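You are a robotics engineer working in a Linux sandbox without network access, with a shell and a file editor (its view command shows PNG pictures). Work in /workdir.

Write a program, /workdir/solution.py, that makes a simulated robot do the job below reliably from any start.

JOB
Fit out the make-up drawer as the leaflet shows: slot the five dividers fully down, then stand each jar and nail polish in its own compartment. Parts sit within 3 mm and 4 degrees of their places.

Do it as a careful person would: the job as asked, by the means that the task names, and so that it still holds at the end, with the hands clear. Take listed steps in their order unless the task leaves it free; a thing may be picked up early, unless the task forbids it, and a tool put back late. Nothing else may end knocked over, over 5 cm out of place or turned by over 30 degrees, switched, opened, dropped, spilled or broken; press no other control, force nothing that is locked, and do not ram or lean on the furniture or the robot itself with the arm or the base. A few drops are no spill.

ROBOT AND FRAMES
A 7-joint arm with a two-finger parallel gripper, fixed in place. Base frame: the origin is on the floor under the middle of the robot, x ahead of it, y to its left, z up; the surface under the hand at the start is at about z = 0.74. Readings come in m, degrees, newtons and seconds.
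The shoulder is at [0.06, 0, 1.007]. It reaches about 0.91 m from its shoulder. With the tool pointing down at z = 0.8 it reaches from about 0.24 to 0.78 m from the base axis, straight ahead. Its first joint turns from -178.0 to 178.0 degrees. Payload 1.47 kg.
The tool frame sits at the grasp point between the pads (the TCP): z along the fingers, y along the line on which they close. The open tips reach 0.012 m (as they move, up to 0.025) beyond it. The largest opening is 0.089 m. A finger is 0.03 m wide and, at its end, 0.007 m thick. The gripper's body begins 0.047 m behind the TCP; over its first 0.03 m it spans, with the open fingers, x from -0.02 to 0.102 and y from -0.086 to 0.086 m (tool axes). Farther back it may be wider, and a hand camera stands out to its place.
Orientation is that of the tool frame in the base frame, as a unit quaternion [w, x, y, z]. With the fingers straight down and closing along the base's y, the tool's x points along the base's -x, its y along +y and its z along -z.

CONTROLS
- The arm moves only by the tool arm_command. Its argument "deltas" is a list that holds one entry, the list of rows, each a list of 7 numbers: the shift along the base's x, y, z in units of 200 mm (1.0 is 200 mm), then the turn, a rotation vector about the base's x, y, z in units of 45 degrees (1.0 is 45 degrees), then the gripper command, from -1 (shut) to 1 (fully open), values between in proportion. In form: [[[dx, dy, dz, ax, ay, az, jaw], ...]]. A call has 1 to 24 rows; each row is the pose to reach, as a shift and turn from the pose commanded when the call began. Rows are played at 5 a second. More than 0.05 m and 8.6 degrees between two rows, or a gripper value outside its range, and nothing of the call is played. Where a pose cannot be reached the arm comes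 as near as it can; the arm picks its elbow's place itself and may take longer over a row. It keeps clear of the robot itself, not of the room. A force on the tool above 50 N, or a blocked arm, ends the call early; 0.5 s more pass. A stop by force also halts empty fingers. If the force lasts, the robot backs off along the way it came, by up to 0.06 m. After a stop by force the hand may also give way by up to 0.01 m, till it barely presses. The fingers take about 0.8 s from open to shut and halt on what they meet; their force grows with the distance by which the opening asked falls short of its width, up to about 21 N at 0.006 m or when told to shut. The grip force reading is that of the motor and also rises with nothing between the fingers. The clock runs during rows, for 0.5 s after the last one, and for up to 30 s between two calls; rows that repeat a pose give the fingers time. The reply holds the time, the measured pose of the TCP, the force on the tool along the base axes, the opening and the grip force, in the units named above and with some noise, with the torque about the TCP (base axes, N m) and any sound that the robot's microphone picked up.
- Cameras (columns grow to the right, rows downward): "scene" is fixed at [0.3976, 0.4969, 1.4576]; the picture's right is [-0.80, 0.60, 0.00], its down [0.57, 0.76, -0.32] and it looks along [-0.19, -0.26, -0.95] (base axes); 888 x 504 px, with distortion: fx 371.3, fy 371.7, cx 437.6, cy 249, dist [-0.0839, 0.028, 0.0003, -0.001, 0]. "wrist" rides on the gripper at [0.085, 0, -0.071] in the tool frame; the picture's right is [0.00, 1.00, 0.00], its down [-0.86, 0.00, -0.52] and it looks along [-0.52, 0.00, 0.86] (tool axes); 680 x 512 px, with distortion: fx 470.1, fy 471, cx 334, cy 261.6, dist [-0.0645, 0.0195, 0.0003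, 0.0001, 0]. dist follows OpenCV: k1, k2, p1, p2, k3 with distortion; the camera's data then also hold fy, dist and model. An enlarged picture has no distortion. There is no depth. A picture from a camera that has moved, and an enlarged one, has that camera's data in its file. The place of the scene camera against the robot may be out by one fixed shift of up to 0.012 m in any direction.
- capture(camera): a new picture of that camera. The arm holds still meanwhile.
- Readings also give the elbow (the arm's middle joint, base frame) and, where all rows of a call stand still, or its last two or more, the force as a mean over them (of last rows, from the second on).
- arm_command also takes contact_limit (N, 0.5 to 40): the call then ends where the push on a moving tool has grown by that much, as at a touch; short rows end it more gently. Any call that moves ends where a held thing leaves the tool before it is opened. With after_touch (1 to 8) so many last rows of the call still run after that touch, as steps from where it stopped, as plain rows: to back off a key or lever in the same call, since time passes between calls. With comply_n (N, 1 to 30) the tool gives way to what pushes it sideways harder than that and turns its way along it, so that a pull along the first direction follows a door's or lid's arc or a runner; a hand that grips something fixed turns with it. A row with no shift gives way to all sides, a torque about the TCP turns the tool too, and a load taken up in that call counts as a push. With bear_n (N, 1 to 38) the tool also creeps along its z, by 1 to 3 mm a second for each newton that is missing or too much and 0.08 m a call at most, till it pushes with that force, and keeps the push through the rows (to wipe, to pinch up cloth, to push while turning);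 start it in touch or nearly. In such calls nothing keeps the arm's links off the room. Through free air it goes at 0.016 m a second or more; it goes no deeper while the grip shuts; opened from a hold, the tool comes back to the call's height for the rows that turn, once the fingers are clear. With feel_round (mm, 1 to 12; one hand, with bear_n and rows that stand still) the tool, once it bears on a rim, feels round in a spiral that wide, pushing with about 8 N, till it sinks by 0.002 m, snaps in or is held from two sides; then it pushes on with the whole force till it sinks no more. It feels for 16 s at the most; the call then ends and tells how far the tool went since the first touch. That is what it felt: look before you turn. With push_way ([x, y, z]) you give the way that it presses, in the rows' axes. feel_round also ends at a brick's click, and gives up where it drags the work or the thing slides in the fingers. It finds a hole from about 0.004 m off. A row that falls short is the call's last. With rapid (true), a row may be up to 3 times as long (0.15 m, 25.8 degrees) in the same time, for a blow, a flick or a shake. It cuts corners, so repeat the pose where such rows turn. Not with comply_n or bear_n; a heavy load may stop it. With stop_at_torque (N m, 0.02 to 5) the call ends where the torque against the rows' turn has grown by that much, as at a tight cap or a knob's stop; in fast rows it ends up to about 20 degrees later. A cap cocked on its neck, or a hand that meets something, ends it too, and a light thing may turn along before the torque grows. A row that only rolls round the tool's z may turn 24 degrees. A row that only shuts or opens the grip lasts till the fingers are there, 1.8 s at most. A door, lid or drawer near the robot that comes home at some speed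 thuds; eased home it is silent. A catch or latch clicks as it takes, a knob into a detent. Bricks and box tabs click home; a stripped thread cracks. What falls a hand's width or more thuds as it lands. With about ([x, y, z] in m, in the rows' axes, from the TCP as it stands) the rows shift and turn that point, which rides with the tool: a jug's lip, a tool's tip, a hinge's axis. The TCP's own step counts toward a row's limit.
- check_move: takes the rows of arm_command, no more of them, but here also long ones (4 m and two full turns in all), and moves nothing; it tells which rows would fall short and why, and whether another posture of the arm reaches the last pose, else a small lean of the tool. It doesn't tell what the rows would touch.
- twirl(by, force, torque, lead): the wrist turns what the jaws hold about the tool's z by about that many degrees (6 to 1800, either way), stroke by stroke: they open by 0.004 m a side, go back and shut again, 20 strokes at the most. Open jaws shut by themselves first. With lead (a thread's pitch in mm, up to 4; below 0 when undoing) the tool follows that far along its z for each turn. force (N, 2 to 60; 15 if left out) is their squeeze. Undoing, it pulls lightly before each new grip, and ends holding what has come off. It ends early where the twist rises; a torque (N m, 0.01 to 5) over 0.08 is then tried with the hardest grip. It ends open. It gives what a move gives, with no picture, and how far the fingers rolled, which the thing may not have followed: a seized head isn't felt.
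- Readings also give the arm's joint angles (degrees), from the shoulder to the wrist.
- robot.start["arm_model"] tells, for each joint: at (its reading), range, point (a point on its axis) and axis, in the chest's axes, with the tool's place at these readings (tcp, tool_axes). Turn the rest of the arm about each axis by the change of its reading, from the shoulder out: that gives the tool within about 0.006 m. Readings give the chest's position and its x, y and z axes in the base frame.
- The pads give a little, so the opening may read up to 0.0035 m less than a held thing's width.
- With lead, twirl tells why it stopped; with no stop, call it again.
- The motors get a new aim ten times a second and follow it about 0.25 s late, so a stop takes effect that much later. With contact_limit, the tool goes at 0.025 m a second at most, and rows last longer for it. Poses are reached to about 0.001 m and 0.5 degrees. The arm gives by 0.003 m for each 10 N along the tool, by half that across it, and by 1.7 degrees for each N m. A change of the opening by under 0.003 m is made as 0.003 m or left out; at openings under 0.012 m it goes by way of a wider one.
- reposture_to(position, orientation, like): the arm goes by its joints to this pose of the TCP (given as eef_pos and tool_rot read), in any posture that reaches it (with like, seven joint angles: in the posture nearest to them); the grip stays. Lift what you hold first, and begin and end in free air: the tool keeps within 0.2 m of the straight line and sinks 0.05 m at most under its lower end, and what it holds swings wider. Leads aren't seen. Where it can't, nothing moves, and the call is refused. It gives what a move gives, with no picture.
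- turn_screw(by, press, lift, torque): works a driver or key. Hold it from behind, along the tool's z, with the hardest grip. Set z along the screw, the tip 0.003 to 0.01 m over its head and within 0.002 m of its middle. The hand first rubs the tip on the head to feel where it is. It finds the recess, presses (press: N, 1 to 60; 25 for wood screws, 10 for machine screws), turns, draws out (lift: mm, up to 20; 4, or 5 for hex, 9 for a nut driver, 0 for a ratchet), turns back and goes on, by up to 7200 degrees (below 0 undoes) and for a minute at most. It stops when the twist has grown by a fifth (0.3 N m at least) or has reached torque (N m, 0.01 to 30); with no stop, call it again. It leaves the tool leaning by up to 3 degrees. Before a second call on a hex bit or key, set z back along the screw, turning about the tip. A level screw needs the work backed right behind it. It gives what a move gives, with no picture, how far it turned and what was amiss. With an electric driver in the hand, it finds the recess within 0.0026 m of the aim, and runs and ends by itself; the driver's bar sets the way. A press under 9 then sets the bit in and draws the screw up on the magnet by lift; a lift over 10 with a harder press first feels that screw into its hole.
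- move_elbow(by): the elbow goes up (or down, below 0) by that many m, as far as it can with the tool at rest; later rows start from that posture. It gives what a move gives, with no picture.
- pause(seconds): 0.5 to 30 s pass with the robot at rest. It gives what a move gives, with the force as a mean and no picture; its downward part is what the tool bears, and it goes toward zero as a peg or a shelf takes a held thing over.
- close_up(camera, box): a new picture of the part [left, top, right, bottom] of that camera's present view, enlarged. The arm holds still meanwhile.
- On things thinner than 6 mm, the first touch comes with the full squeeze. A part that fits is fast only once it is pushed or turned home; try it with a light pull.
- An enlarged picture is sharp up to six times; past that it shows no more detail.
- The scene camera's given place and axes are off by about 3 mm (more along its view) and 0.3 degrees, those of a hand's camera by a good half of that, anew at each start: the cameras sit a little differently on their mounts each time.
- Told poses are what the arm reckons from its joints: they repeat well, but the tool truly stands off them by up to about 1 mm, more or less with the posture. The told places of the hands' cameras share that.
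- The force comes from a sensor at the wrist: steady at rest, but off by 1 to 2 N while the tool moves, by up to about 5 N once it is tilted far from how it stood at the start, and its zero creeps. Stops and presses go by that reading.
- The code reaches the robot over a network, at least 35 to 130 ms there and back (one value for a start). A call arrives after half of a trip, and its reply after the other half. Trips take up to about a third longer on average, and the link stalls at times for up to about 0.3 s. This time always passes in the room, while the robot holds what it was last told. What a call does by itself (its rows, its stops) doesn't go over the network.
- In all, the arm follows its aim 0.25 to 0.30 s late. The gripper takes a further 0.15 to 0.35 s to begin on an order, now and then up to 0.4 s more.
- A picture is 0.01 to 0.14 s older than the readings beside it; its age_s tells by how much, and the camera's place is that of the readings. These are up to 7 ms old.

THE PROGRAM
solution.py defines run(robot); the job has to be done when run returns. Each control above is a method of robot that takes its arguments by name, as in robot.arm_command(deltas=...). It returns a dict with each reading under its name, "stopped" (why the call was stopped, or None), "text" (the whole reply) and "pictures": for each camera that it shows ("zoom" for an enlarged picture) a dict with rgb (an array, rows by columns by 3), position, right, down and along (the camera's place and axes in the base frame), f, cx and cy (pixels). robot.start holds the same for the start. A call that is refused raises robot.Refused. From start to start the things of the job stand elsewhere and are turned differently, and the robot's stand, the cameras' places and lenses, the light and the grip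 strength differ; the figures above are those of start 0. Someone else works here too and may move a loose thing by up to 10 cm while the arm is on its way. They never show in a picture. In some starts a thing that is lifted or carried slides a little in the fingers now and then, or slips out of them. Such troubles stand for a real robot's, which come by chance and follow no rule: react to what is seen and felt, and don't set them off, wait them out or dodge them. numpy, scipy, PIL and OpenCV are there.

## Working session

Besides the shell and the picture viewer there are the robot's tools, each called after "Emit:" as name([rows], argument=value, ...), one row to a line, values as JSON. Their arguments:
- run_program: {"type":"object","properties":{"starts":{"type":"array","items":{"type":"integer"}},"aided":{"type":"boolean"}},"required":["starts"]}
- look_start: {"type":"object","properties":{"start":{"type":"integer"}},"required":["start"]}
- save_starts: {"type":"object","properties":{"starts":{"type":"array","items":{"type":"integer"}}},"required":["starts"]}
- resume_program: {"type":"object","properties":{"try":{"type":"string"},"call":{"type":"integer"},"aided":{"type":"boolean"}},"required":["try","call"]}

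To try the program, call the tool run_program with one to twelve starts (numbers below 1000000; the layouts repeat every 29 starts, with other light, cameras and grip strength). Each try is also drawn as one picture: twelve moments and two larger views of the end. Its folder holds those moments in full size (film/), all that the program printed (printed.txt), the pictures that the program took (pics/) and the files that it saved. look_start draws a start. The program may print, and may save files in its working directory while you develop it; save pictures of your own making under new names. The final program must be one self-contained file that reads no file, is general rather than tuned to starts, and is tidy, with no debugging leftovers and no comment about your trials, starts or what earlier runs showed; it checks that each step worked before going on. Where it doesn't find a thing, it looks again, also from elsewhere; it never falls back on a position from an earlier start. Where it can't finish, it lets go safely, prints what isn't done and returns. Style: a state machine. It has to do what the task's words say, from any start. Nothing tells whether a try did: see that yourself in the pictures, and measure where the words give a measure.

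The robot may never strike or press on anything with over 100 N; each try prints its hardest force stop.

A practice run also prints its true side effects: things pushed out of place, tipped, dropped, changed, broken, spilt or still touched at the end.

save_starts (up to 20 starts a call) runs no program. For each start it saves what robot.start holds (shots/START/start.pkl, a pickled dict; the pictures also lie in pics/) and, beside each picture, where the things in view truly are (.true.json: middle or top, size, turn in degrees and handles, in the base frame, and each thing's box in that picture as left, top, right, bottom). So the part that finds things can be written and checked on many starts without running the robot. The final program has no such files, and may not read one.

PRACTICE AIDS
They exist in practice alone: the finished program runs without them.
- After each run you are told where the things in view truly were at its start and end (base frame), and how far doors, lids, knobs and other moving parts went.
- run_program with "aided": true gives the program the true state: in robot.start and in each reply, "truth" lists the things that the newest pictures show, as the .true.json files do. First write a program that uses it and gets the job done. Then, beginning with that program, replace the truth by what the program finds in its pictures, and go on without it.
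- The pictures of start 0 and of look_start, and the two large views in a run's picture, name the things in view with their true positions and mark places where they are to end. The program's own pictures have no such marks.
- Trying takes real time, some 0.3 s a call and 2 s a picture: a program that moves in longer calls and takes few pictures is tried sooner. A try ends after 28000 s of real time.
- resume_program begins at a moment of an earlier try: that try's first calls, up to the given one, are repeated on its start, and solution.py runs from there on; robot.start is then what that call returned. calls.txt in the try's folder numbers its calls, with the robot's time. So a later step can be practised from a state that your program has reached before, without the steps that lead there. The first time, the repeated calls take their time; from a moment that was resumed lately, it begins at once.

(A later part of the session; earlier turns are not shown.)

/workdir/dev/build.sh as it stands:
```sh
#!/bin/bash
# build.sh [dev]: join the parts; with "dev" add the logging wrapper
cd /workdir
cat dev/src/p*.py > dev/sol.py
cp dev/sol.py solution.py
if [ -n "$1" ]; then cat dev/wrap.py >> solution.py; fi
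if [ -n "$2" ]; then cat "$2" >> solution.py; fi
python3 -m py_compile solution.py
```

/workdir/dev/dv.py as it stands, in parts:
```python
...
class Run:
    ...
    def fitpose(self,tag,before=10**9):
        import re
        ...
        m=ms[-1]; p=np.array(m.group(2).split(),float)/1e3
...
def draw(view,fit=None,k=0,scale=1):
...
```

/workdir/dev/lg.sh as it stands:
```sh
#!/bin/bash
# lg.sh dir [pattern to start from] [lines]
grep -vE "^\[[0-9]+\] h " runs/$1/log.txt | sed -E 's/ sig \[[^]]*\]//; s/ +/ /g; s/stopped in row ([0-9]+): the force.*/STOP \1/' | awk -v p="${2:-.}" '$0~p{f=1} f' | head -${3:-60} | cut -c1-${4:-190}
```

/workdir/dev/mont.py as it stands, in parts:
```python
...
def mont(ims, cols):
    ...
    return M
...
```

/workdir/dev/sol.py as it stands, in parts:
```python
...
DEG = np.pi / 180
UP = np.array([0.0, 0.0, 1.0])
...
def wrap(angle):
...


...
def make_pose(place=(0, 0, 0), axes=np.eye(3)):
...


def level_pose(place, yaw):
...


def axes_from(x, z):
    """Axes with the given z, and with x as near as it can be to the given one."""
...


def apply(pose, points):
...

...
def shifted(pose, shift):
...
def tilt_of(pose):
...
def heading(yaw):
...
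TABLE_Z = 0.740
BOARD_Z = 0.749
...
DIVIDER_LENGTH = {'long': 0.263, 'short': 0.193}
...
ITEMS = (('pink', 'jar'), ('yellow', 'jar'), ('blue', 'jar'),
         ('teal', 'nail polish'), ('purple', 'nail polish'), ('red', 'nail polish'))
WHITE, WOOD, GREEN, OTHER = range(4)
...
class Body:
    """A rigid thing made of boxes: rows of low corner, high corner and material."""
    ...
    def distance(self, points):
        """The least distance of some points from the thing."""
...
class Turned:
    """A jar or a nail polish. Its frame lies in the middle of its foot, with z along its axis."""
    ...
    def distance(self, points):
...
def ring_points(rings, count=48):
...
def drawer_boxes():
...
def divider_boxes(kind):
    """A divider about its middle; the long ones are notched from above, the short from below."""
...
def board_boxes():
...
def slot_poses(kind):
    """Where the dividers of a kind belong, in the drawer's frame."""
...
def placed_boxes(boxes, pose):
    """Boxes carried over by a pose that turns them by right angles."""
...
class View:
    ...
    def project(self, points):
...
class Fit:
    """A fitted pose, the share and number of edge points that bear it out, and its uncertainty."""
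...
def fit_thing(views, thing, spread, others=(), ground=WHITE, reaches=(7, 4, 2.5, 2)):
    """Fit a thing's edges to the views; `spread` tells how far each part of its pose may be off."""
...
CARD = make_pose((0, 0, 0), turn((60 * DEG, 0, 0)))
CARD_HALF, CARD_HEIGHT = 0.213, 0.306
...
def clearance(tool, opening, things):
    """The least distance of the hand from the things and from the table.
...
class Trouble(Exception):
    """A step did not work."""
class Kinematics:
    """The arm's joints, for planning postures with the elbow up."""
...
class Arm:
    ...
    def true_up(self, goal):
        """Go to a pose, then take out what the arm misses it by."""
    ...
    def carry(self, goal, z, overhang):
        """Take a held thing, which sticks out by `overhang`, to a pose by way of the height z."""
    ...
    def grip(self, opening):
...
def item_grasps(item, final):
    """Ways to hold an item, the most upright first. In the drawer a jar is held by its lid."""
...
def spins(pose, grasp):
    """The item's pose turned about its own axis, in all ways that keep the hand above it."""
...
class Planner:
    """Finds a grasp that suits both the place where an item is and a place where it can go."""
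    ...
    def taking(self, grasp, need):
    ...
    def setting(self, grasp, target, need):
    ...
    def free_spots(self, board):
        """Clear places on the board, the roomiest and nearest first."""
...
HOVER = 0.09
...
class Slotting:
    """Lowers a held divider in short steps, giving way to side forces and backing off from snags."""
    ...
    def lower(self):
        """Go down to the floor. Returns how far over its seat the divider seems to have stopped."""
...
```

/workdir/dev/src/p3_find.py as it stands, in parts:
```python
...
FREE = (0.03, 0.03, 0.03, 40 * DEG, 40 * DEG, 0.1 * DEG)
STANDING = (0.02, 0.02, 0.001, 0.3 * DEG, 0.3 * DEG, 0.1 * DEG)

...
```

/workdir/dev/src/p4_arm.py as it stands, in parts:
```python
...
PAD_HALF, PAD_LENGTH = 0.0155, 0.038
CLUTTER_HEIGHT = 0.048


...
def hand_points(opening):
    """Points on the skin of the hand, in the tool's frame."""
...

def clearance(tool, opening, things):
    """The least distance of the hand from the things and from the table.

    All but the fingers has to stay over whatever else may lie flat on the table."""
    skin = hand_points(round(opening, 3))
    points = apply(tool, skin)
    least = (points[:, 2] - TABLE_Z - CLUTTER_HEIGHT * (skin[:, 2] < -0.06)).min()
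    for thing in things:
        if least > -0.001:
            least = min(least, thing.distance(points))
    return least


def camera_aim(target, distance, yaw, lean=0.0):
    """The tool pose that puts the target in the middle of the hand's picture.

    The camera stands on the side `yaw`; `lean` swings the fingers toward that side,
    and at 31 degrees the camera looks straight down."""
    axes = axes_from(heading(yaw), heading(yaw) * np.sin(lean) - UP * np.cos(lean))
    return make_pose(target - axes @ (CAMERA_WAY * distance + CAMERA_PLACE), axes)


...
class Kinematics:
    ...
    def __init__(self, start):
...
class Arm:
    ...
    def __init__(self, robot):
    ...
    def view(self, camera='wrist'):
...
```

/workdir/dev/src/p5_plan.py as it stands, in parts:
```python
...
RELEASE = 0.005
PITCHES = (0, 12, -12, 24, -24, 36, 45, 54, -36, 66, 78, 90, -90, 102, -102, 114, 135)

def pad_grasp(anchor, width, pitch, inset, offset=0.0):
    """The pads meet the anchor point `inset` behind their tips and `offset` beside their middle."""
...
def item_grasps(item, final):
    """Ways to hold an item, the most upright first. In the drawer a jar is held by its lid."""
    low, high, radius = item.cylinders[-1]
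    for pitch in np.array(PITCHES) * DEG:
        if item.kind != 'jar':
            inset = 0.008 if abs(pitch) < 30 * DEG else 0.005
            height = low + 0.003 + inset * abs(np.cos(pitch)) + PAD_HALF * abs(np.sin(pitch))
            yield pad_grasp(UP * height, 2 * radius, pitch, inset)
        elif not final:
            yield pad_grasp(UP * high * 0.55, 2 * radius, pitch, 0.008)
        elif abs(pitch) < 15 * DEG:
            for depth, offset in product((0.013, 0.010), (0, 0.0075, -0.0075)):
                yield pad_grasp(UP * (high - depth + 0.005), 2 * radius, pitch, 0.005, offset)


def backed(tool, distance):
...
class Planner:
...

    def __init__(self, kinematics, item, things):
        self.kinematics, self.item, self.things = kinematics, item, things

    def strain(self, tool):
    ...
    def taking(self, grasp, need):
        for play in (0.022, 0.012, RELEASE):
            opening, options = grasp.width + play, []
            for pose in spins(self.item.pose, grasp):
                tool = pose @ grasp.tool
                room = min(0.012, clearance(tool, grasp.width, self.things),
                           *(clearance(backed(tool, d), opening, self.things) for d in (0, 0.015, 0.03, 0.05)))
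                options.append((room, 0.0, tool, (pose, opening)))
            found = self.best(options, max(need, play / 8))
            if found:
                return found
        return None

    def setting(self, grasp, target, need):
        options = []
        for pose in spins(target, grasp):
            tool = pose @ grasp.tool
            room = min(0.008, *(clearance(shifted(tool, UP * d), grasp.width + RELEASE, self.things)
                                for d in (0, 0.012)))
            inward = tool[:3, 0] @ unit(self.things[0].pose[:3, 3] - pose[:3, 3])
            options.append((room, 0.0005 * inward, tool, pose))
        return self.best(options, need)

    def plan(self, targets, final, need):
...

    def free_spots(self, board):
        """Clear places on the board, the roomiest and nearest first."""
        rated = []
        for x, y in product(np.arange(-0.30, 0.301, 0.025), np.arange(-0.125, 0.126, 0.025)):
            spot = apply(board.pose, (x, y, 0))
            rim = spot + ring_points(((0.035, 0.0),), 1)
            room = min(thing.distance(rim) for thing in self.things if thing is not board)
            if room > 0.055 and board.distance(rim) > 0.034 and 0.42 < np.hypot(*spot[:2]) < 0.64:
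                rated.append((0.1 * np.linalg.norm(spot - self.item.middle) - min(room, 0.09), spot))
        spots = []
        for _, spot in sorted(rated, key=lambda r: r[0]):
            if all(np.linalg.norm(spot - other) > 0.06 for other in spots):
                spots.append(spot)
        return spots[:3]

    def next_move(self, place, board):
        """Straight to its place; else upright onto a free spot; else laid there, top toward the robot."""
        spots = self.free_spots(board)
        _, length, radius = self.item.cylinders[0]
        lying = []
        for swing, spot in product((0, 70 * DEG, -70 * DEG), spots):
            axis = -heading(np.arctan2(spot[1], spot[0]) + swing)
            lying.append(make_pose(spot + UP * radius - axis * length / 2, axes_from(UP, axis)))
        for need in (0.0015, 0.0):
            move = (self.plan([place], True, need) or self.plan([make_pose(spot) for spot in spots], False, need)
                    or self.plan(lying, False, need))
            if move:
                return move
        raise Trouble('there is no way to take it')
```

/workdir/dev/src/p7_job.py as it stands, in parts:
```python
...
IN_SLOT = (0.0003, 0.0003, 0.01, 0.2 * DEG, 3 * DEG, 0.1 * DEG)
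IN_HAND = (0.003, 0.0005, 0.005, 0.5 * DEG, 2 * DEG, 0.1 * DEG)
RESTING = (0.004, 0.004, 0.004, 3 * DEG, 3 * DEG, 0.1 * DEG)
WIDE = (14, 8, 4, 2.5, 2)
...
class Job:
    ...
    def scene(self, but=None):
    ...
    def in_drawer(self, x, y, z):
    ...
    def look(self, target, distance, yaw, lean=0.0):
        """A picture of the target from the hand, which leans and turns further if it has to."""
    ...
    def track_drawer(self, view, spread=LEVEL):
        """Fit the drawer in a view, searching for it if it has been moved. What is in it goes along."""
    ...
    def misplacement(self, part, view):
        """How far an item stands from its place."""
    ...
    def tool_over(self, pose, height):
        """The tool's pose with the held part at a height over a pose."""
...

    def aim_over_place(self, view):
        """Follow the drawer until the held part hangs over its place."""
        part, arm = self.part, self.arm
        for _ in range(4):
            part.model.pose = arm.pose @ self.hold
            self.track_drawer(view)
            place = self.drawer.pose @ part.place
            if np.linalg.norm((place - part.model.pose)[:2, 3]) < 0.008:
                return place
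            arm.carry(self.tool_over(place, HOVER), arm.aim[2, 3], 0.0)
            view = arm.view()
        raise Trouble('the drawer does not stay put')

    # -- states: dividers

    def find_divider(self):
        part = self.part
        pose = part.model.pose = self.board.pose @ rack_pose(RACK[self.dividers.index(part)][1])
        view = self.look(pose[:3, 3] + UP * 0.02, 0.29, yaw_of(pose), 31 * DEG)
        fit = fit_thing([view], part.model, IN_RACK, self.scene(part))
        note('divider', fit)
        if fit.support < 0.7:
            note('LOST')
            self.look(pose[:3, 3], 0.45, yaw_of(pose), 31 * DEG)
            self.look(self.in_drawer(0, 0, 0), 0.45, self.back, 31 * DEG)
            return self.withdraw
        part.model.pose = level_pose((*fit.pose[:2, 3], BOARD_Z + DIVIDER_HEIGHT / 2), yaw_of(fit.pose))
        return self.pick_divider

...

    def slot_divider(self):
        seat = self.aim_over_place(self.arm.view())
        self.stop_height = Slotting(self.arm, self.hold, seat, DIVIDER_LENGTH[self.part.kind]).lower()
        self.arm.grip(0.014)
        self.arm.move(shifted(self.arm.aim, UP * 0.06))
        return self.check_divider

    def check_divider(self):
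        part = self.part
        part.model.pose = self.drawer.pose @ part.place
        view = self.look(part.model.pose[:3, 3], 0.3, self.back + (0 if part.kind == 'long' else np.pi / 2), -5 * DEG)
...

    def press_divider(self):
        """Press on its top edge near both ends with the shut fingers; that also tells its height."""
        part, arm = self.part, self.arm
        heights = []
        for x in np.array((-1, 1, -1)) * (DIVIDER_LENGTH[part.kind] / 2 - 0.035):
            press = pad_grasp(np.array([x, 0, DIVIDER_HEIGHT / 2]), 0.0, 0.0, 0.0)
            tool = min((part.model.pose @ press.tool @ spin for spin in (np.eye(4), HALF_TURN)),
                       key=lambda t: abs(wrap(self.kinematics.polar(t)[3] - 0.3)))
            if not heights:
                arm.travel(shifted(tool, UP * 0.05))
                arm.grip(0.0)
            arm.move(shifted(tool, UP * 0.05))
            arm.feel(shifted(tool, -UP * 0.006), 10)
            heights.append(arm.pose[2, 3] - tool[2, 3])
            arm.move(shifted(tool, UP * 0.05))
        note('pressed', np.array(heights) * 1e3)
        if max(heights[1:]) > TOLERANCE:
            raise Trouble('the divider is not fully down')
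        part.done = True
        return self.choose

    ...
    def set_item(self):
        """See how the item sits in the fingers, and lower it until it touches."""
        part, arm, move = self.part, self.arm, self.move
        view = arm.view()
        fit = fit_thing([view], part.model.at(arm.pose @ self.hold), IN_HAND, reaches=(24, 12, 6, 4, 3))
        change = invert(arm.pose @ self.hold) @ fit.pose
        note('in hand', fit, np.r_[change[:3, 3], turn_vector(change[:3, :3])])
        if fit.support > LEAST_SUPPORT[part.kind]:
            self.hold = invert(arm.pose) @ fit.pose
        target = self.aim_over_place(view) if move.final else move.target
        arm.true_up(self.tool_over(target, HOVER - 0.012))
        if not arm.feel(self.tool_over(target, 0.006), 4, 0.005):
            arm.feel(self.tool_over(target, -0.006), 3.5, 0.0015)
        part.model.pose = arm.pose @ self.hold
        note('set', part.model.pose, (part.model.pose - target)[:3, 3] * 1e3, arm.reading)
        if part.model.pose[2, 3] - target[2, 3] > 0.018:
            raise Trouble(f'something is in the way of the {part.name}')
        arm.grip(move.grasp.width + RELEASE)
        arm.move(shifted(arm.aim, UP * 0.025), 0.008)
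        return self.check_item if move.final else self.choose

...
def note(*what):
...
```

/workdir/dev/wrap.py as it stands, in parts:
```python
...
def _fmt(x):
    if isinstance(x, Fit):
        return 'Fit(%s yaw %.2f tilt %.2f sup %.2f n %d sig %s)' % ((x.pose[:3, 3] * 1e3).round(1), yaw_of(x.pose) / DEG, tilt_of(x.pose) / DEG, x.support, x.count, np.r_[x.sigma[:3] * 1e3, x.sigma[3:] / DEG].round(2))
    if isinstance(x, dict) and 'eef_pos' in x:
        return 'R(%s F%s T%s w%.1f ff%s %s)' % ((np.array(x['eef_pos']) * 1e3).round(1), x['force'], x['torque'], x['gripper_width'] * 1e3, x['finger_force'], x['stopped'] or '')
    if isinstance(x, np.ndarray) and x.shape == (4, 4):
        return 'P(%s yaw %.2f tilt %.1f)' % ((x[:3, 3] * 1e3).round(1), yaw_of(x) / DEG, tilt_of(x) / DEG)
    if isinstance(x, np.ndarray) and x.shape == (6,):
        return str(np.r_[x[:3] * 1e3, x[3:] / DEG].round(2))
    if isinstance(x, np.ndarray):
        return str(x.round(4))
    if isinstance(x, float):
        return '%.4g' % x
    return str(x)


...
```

```bash
cd /workdir; dev/lg.sh 014_start7 survey_items 60 | grep -v "==" | grep -v "\] drawer" | head -36; echo; dev/lg.sh 014_start9 survey_items 90 | grep -v "==" | grep -v "\] drawer" | head -40
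```

```text
[355] locate pink jar Fit([623.3 -31.3 745.9] yaw 0.00 tilt 0.94 sup 0.96 n 115)
[355] locate yellow jar Fit([396.2 -36.2 746.2] yaw -0.00 tilt 0.27 sup 0.99 n 119)
[355] locate blue jar Fit([550.2 -37.8 746.9] yaw -0.01 tilt 1.28 sup 0.96 n 115)
[355] locate teal nail polish Fit([441.1 67.4 745.8] yaw 0.01 tilt 1.76 sup 0.77 n 120)
[355] locate purple nail polish Fit([608.5 59.1 742.6] yaw 0.70 tilt 12.65 sup 0.61 n 96)
[355] locate red nail polish Fit([511.3 30.2 744. ] yaw 0.02 tilt 3.30 sup 0.82 n 131)
[362] locate pink jar Fit([622.6 -31.7 749.2] yaw -0.00 tilt 1.35 sup 0.86 n 103)
[362] move True P([622.6 -31.3 749.2] yaw -0.00 tilt 0.6) P([572.9 359.9 755. ] yaw 45.68 tilt 0.0) 0.071 [-7.5 0. 68.7264] 0
[367] hover Fit([622.9 -30.8 749.2] yaw -0.00 tilt 0.15 sup 1.00 n 60)
[367] refined P([622.7 -31.1 749.2] yaw 0.00 tilt 0.5)
[371] gripped R([615.4 -30.4 817.8] F[-0.2, -0.1, -0.2] T[0.03, -0.05, 0.0] w48.8 ff27.9 )
[377] in hand Fit([572.6 359. 844.1] yaw 45.39 tilt 0.56 sup 0.87 n 39) [-0.9 -0.3 -0.16 0.39 0.23 0. ]
[381] set P([574.7 359.5 755.2] yaw 45.90 tilt 0.2) [ 0.1366 -0.001 0.1601] R([569.3 354.9 824. ] F[-0.3, -0.3, -0.3] T[0.04, -0.02, 0.01] w48.8 ff27.7 STOP 7
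[389] placed pink jar Fit([574.1 359.7 757.2] yaw 45.79 tilt 0.15 sup 0.75 n 45) [-0.0003 0.0004 0.0022]
[394] locate yellow jar Fit([397.5 -33.7 749. ] yaw 0.00 tilt 0.83 sup 0.91 n 109)
[394] move True P([397.5 -34. 749. ] yaw -0.00 tilt 0.3) P([576.4 164.4 755. ] yaw -44.21 tilt 0.0) 0.071 [-7.5 0. 68.7264] 0
[398] hover Fit([398.2 -33.8 750.4] yaw -0.01 tilt 0.28 sup 0.93 n 56)
[398] refined P([397.8 -33.9 749.2] yaw -0.00 tilt 0.5)
[402] gripped R([390.1 -34.3 818.4] F[-0.2, -0.2, -0.2] T[0.04, -0.05, -0.01] w48.5 ff27.1 )
[406] in hand Fit([576.9 165. 843.5] yaw -44.05 tilt 0.26 sup 0.84 n 38) [-0.67 0.27 -1.08 0.03 -0.26 0. ]
[410] set P([577. 164.2 754.9] yaw -44.05 tilt 0.1) [ 0.4029 0.1079 -0.0517] R([572.2 168.5 824.8] F[-0.4, -0.2, 0.3] T[0.01, -0.09, -0.01] w48.5 ff27.5 STOP 8
[417] placed yellow jar Fit([577.5 163.2 756.2] yaw -44.51 tilt 0.12 sup 0.75 n 45) [0.0012 0.0018 0.0012]
[422] locate yellow jar Fit([578.7 163.9 756.2] yaw -44.06 tilt 1.35 sup 0.84 n 62)
[422] TROUBLE plan_move there is no way to take it
[426] locate yellow jar Fit([578.2 165.2 756.1] yaw -0.01 tilt 2.10 sup 0.83 n 62)
[426] TROUBLE plan_move there is no way to take it
[430] locate yellow jar Fit([578.6 162.1 755.2] yaw 0.01 tilt 1.92 sup 0.85 n 64)
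[430] TROUBLE plan_move there is no way to take it
[434] locate yellow jar Fit([578.1 163.1 756. ] yaw 0.00 tilt 0.88 sup 0.84 n 62)
[434] TROUBLE plan_move there is no way to take it
[438] locate yellow jar Fit([578.5 164.7 756.2] yaw -0.01 tilt 1.59 sup 0.85 n 63)

[328] locate pink jar Fit([651.3 334.7 772.1] yaw -42.26 tilt 90.14 sup 0.97 n 58)
[328] locate yellow jar Fit([475.1 189.4 745.4] yaw -0.35 tilt 15.55 sup 0.52 n 45)
[328] locate blue jar Fit([381.8 130.9 746.3] yaw -1.12 tilt 15.95 sup 0.79 n 81)
[328] locate teal nail polish Fit([461.6 361.8 749.2] yaw -0.00 tilt 0.76 sup 0.70 n 109)
[328] locate purple nail polish Fit([563. 412.1 749.5] yaw -0.08 tilt 4.41 sup 0.63 n 96)
[328] locate red nail polish Fit([419.5 318.4 747.4] yaw 0.05 tilt 3.76 sup 0.70 n 111)
[335] locate pink jar Fit([653.4 335.5 765.9] yaw 140.49 tilt 89.39 sup 0.86 n 103)
[335] move False P([653.4 335.5 765.9] yaw -39.72 tilt 89.4) P([524.8 345.1 773.5] yaw -169.07 tilt 90.0) 0.071 [-14.7264 0. 30.8 ] 90
[341] hover Fit([652.8 335.6 764.3] yaw 140.20 tilt 92.72 sup 0.92 n 55)
[341] refined P([653.3 335.4 765.8] yaw -39.39 tilt 89.4)
[345] gripped R([676.4 316.1 781.4] F[-0.3, -0.5, 0.1] T[0.01, -0.02, 0.02] w47.9 ff28.0 )
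[351] in hand Fit([524.4 346.6 861.2] yaw 135.46 tilt 90.34 sup 0.69 n 22) [ 2.39 -0.11 -1.35 0.41 0.24 -0. ]
[355] set P([525.6 345.5 773.6] yaw 33.86 tilt 90.1) [0.8552 0.3467 0.081 ] R([531.9 314. 790.8] F[-0.1, 0.1, 0.4] T[-0.04, -0.01, 0.01] w47.9 ff28.0 STOP 7
[363] locate pink jar Fit([526.3 345.5 773.7] yaw -84.71 tilt 91.57 sup 0.82 n 98)
[363] move False P([526.3 345.5 773.7] yaw 100.59 tilt 91.6) P([524.8 345.1 773.5] yaw -169.07 tilt 90.0) 0.071 [-13.4533 0. 36.7898] 66
[367] hover Fit([526. 345.3 772.9] yaw -78.36 tilt 89.54 sup 0.95 n 57)
[367] refined P([526.1 345.1 773.1] yaw 99.12 tilt 90.2)
[371] gripped R([533.2 308.4 786.1] F[-0.3, -0.1, 0.1] T[0.0, -0.04, -0.02] w47.9 ff27.4 )
[376] in hand Fit([524.6 345.7 863.3] yaw -159.13 tilt 89.99 sup 0.79 n 30) [-0.19 -0.29 -1.51 -0.28 0.05 0. ]
[380] set P([525.9 344.6 772.7] yaw -15.45 tilt 89.9) [ 1.0853 -0.5213 -0.7781] R([532.9 307. 786.1] F[-0.3, -0.2, 0.0] T[0.03, -0.04, -0.03] w47.9 ff27.7 STOP 7
[388] locate pink jar Fit([526.4 344.2 773.6] yaw -84.94 tilt 91.50 sup 0.81 n 97)
[388] move False P([526.4 344.2 773.6] yaw 100.03 tilt 91.5) P([524.8 345.1 773.5] yaw -169.07 tilt 90.0) 0.071 [-13.4533 0. 36.7898] 66
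[392] hover Fit([526.5 344.3 773. ] yaw -79.25 tilt 89.51 sup 0.95 n 57)
[392] refined P([526.5 343.9 773.3] yaw 99.52 tilt 90.4)
[396] gripped R([533.2 307.5 786.9] F[-0.7, -0.2, 0.4] T[0.03, -0.03, -0.04] w47.9 ff27.9 )
[401] in hand Fit([524.6 345.9 862.7] yaw -83.68 tilt 89.55 sup 0.79 n 31) [ 0.43 -0.22 -1.14 -0.05 -0.31 -0. ]
[405] set P([525.7 345.4 773.3] yaw 43.64 tilt 90.1) [ 0.934 0.2954 -0.2004] R([533. 308.1 786.9] F[-0.6, -0.1, 0.2] T[-0.01, -0.04, -0.04] w47.9 ff27.6 STOP 8
[413] locate pink jar Fit([526. 344.3 774.1] yaw 95.26 tilt 91.91 sup 0.82 n 98)
[413] move False P([526. 344.3 774.1] yaw 99.80 tilt 91.9) P([524.8 345.1 773.5] yaw -169.07 tilt 90.0) 0.071 [-13.4533 0. 36.7898] 66
[417] hover Fit([525.5 344.6 772.8] yaw -79.15 tilt 89.45 sup 0.93 n 56)
[417] refined P([525.6 344.3 773.1] yaw 97.84 tilt 90.1)
[421] gripped R([532.1 308.8 786.6] F[-0.2, -0.1, 0.5] T[-0.03, -0.05, -0.03] w47.9 ff27.6 )
[426] in hand Fit([523.8 346.1 862.9] yaw 41.70 tilt 90.08 sup 0.80 n 32) [ 0.22 -0.24 -0.7 0.06 0.07 0. ]
[430] set P([524.8 345.3 773. ] yaw 41.70 tilt 90.1) [ 0.0399 0.2104 -0.471 ] R([532.3 308.6 786.7] F[-0.6, 0.0, 0.2] T[-0.01, -0.06, -0.03] w47.9 ff28.1 STOP 8
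[438] locate pink jar Fit([525.7 343.6 774.9] yaw 97.67 tilt 92.52 sup 0.83 n 100)
[438] move False P([525.7 343.6 774.9] yaw 100.43 tilt 92.5) P([524.8 345.1 773.5] yaw -169.07 tilt 90.0) 0.071 [-13.4533 0. 36.7898] 66
[442] hover Fit([525.5 343.8 773.1] yaw -77.72 tilt 89.67 sup 0.95 n 57)
[442] refined P([525.4 343.5 773.3] yaw -20.35 tilt 90.0)
[446] gripped R([532. 307.5 787.1] F[-0.4, 0.0, 0.3] T[-0.01, -0.04, -0.03] w47.9 ff27.6 )
[451] in hand Fit([524.8 346.6 863.1] yaw 6.17 tilt 89.97 sup 0.75 n 30) [ 0.62 -0.19 -1.69 -0.05 -0.02 0. ]
```

```bash
cd /workdir; cat >> dev/dv.py <<'E'
import re
def scene_of(r,before=10**9,dividers=True):
    D=r.fitpose('drawer',before); D[2,3]=BOARD_Z; B=r.fitpose('board'); B[2,3]=BOARD_Z
    dr=Body(np.vstack([drawer_boxes()]+[placed_boxes(divider_boxes(k),p) for k in('long','short') for p in slot_poses(k) if dividers]),D)
    L=[]
    for m in re.finditer(r'leaflet P\(\[([^\]]*)\] yaw (\S+) tilt \S+ (\S+)',r.log):
        if float(m.group(3))>0.62: L.append(Body(np.array([(-CARD_HALF, 0, -0.1, CARD_HALF, CARD_HEIGHT, 0, OTHER)]),level_pose(np.array(m.group(1).split(),float)/1e3,float(m.group(2))*DEG)@CARD))
    return dr,Body(board_boxes(),B),L
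def truths(r,upto=10**9):
    T={}
    for n,(name,kw,x) in enumerate(r.calls,1):
        if n<=upto and isinstance(x,dict) and x.get('pictures'):
            for t in x.get('truth',[]): T[t['name']]=t
    return T
E
cat > dev/t5.py <<'E'
import sys,time; sys.path.insert(0,'/workdir/dev')
from dv import *
r=Run('runs/014_start9'); dr,B,L=scene_of(r); T=truths(r); K=Kinematics(r.start)
others=[Turned(c,k,make_pose(np.array(T[c+' '+k]['centre'])-UP*(.028 if k=='jar' else .0305))) for c,k in ITEMS[1:]]
it=Turned('pink','jar',make_pose((.526,.3445,.7735),axes_from(UP,heading(-79*DEG))))
P=Planner(K,it,[dr,B,*L,*others]); spots=P.free_spots(B); print(spots)
for g in item_grasps(it,False):
    print(round(180-tilt_of(g.tool)/DEG),P.taking(g,0.0015) is not None,[P.setting(g,make_pose(s),0.005) is not None for s in spots],
      [round(clearance(p@g.tool,g.width,P.things),4) for p in spins(it.pose,g)],[round(max([clearance(p@g.tool,g.width,P.things) for p in spins(make_pose(s),g)]+[-1]),4) for s in spots])
E
python3 dev/t5.py
```

```text
[array([0.53014753, 0.31764849, 0.749     ]), array([0.3708791 , 0.22956575, 0.749     ]), array([0.03571671, 0.60144096, 0.749     ])]
0 False [True, True, True] [] [np.float64(0.0228), np.float64(0.0228), np.float64(0.0079)]
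12 False [True, True, True] [] [np.float64(0.0198), np.float64(0.0198), np.float64(0.0097)]
12 False [True, True, True] [] [np.float64(0.0198), np.float64(0.0198), np.float64(0.0097)]
24 False [True, True, True] [] [np.float64(0.0172), np.float64(0.0172), np.float64(0.0102)]
24 False [True, True, True] [] [np.float64(0.0172), np.float64(0.0172), np.float64(0.0102)]
36 False [True, True, True] [np.float64(-0.047)] [np.float64(0.0152), np.float64(0.0152), np.float64(0.0102)]
45 False [True, True, True] [np.float64(-0.0281)] [np.float64(0.0142), np.float64(0.0142), np.float64(0.0098)]
54 False [False, False, False] [np.float64(-0.0088)] [np.float64(0.0014), np.float64(0.0014), np.float64(0.0014)]
36 False [False, False, False] [np.float64(-0.0049)] [np.float64(-0.0025), np.float64(-0.0025), np.float64(-0.0025)]
66 True [False, False, False] [np.float64(0.0109)] [-1, -1, -1]
78 True [False, False, False] [np.float64(0.0135)] [-1, -1, -1]
90 True [False, False, False] [np.float64(0.0165)] [-1, -1, -1]
90 True [False, False, False] [np.float64(0.0165)] [-1, -1, -1]
102 True [False, False, False] [np.float64(0.0135)] [-1, -1, -1]
102 True [False, False, False] [np.float64(0.0135)] [-1, -1, -1]
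114 True [False, False, False] [np.float64(0.0109)] [-1, -1, -1]
135 True [False, False, False] [np.float64(0.0028)] [-1, -1, -1]
```

```bash
cd /workdir; python3 - <<'E'
p='/workdir/dev/src/p4_arm.py'
s=open(p).read()
old=s[s.index("def clearance("):s.index("def camera_aim")]
new='''def clearance(tool, opening, things):
    """The least distance of the hand from the things and from the table."""
    points = apply(tool, hand_points(round(opening, 3)))
    least = points[:, 2].min() - TABLE_Z
    for thing in things:
        if least > -0.001:
            least = min(least, thing.distance(points))
    return least


'''
s=s.replace(old,new).replace("CLUTTER_HEIGHT = 0.048\n","")
open(p,'w').write(s)
p='/workdir/dev/src/p5_plan.py'
s=open(p).read()
s=s.replace("PITCHES = (0, 12, -12, 24, -24, 36, 45, 54, -36, 66, 78, 90, -90, 102, -102, 114, 135)","PITCHES = (0, 12, -12, 24, -24, -36, -45, 36, 45, -54, 54, -66, 66, -78, 78, -90, 90, -105, 105, 120, 135, 144)")
s=s.replace("pad_grasp(UP * high * 0.55, 2 * radius, pitch, 0.008)","pad_grasp(UP * high * (0.5 + 0.2 * np.cos(pitch)), 2 * radius, pitch, 0.008)")
s=s.replace('''    def __init__(self, kinematics, item, things):
        self.kinematics, self.item, self.things = kinematics, item, things
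''','''    def __init__(self, kinematics, item, things, board):
        self.kinematics, self.item, self.things, self.board = kinematics, item, things, board
        self.clutter = Body(np.array([(0.38, -1, -0.01, 1, 1, 0.04, OTHER),
                                      (-1, -1, -0.01, -0.37, 1, 0.055, OTHER)]), board.pose)

    def room(self, tool, opening):
        """Clearance; all but the fingers also stays over whatever may lie beyond the board's ends."""
        skin = hand_points(round(opening, 3))
        return min(clearance(tool, opening, self.things), self.clutter.distance(apply(tool, skin[skin[:, 2] < -0.04])))
''')
s=s.replace('''min(0.012, clearance(tool, grasp.width, self.things),
                           *(clearance(backed(tool, d), opening, self.things) for''','''min(0.012, self.room(tool, grasp.width),
                           *(self.room(backed(tool, d), opening) for''')
s=s.replace('''*(clearance(shifted(tool, UP * d), grasp.width + RELEASE, self.things)
                                for d in (0, 0.012)))''','''*(self.room(shifted(tool, UP * d), grasp.width + RELEASE) for d in (0, 0.012)))''')
s=s.replace("def free_spots(self, board):","def free_spots(self):").replace("def next_move(self, place, board):","def next_move(self, place):").replace("self.free_spots(board)","self.free_spots()")
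s=s.replace("apply(board.pose, (x, y, 0))","apply(self.board.pose, (x, y, 0))").replace("if thing is not board)","if thing is not self.board)").replace("and board.distance(rim)","and self.board.distance(rim)")
s=s.replace("""            rim = spot + ring_points(((0.035, 0.0),), 1)
""","""            rim = (spot + UP * 0.035)[None]
""")
open(p,'w').write(s)
p='/workdir/dev/src/p7_job.py'
s=open(p).read()
s=s.replace("self.scene(part))\n        self.move = planner.next_move(self.drawer.pose @ part.place, self.board)","self.scene(part), self.board)\n        self.move = planner.next_move(self.drawer.pose @ part.place)")
open(p,'w').write(s)
p='/workdir/dev/src/p3_find.py'
s=open(p).read()
s=s.replace("STANDING = (0.02, 0.02, 0.001, 0.3 * DEG, 0.3 * DEG, 0.1 * DEG)","STANDING = (0.02, 0.02, 0.00005, 0.02 * DEG, 0.02 * DEG, 0.02 * DEG)")
open(p,'w').write(s)
p='/workdir/dev/wrap.py'
s=open(p).read()
s=s.replace("    if isinstance(x, Fit):\n","    if isinstance(x, Fit) and x.pose is None:\n        return 'Fit(None)'\n    if isinstance(x, Fit):\n")
open(p,'w').write(s)
E
dev/build.sh dev
cat > dev/a6.py <<'E'
import sys,time; sys.path.insert(0,'/workdir/dev')
from dv import *
ims=[]
for d in sys.argv[1:]:
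    r=Run('runs/'+d); cur=None
    for line in r.log.split('\n'):
        m=re.match(r'\[(\d+)\] == \w+ (\w+) (jar|nail polish)',line)
        if m: cur=(m.group(2),m.group(3))
        m=re.match(r'\[(\d+)\] (in hand|placed).* Fit\(\[([^\]]*)\] yaw (\S+) tilt (\S+)',line)
        if m and cur and float(m.group(5))<5:
            n=int(m.group(1)); v=r.view(n); pose=level_pose(np.array(m.group(3).split(),float)/1e3,float(m.group(4))*DEG)
            dr,B,L=scene_of(r,n); it=Turned(*cur,pose)
            f=fit_thing([v],it,IN_HAND if m.group(2)=='in hand' else STANDING,[] if m.group(2)=='in hand' else [dr],reaches=(6,4,3))
            sc=1 if m.group(2)=='in hand' else 2
            im=cv2.copyMakeBorder(draw(v,f,scale=sc),200,200,200,200,0); p=(v.project(apply(pose,UP*.03))*sc).astype(int)+200
            ims.append(im[p[1]-150:p[1]+150,p[0]-150:p[0]+150])
cv2.imwrite('dev/m0.png',mont(ims[:15],5))
E
python3 dev/a6.py 014_start0 014_start7
```

```text
(no output)
```

View /workdir/dev/m0.png

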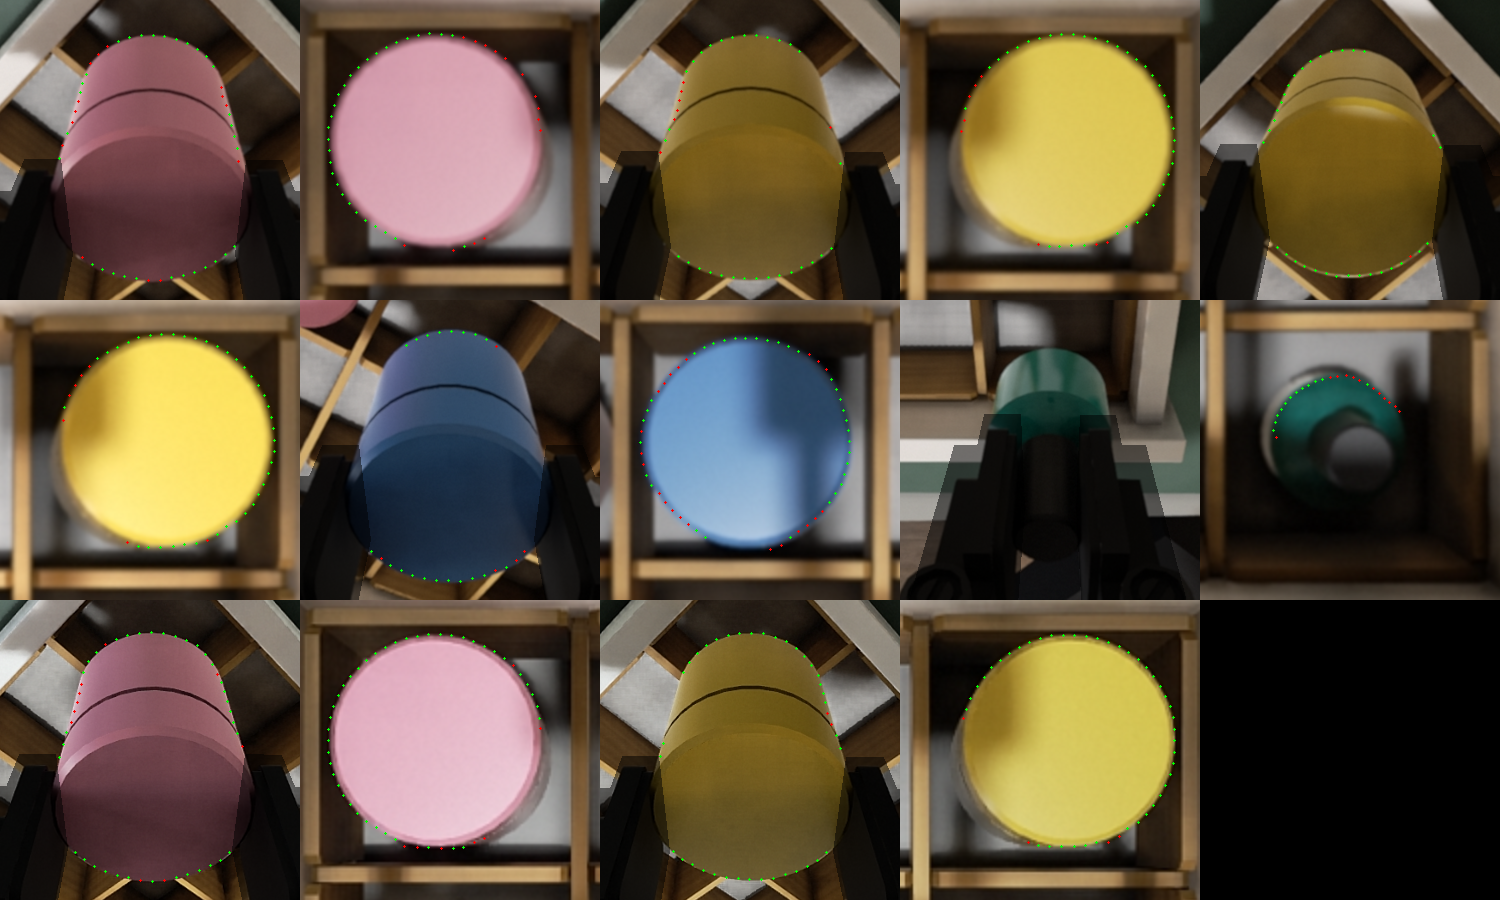

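```bash
cd /workdir; python3 - <<'E'
p='/workdir/dev/src/p7_job.py'
s=open(p).read()
old=s[s.index("    def slot_divider(self):"):s.index("    def press_divider(self):")]
new='''    def slot_divider(self):
        part, arm = self.part, self.arm
        stop_height = Slotting(arm, self.hold, self.aim_over_place(), DIVIDER_LENGTH[part.kind]).lower()
        arm.grip(0.014)
        arm.move(shifted(arm.aim, UP * 0.06))
        part.model.pose = self.drawer.pose @ part.place
        part.done = stop_height < 0.0012
        return self.choose if part.done else self.press_divider

'''
s=s.replace(old,new)
old=s[s.index("    def aim_over_place(self, view):"):s.index("    # -- states: dividers")]
new='''    def aim_over_place(self):
        """Follow the drawer until the held part hangs over its place."""
        part, arm = self.part, self.arm
        for _ in range(4):
            part.model.pose = arm.pose @ self.hold
            self.track_drawer(arm.view())
            place = self.drawer.pose @ part.place
            if np.linalg.norm((place - part.model.pose)[:2, 3]) < 0.008:
                return place
            arm.carry(self.tool_over(place, HOVER), arm.aim[2, 3], 0.0)
        raise Trouble('the drawer does not stay put')

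'''
s=s.replace(old,new)
old=s[s.index('        """See how the item sits'):s.index("        arm.true_up(self.tool_over(target, HOVER - 0.012))")]
new='''        """Lower the item until it touches, and let go."""
        part, arm, move = self.part, self.arm, self.move
        target = self.aim_over_place() if move.final else move.target
'''
s=s.replace(old,new)
s=s.replace("IN_HAND = (0.003, 0.0005, 0.005, 0.5 * DEG, 2 * DEG, 0.1 * DEG)\n","")
open(p,'w').write(s)
p='/workdir/dev/src/p5_plan.py'
s=open(p).read()
old=s[s.index("        for need in (0.0015, 0.0):"):]
new='''        choices = [([place], True)] if tilt_of(self.item.pose) < 2 * DEG else []
        choices += [([make_pose(spot) for spot in spots], False), (lying, False)]
        for need, (targets, final) in product((0.0015, 0.0), choices):
            move = self.plan(targets, final, need)
            if move:
                return move
        raise Trouble('there is no way to take it')
'''
s=s.replace(old,new)
open(p,'w').write(s)
E
cat > dev/x3.py <<'E'


# data collection: several views of each placed item
def _check(self):
    part = self.part
    view = self.look(self.in_drawer(*part.place[:2, 3] * 0.6, 0.04), 0.24, self.back, 31 * DEG)
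    self.track_drawer(view)
    self.misplacement(part, view)
    note('CHECKVIEW', part.name)
    part.done = True
    part.model.pose = self.drawer.pose @ part.place
    return self.choose


def _inspect(self):
    for dist, side, lean in ((0.3, 0, 31), (0.3, 90, 31), (0.3, 0, 10), (0.3, 90, 10), (0.3, -90, 10)):
        view = self.look(self.in_drawer(0, 0, 0.04), dist, self.back + side * DEG, lean * DEG)
        self.track_drawer(view)
        note('ALLVIEW')
    self.inspected = True
    return self.choose


Job.check_item, Job.inspect = _check, _inspect
E
dev/build.sh dev dev/x3.py
```

```text
(no output)
```

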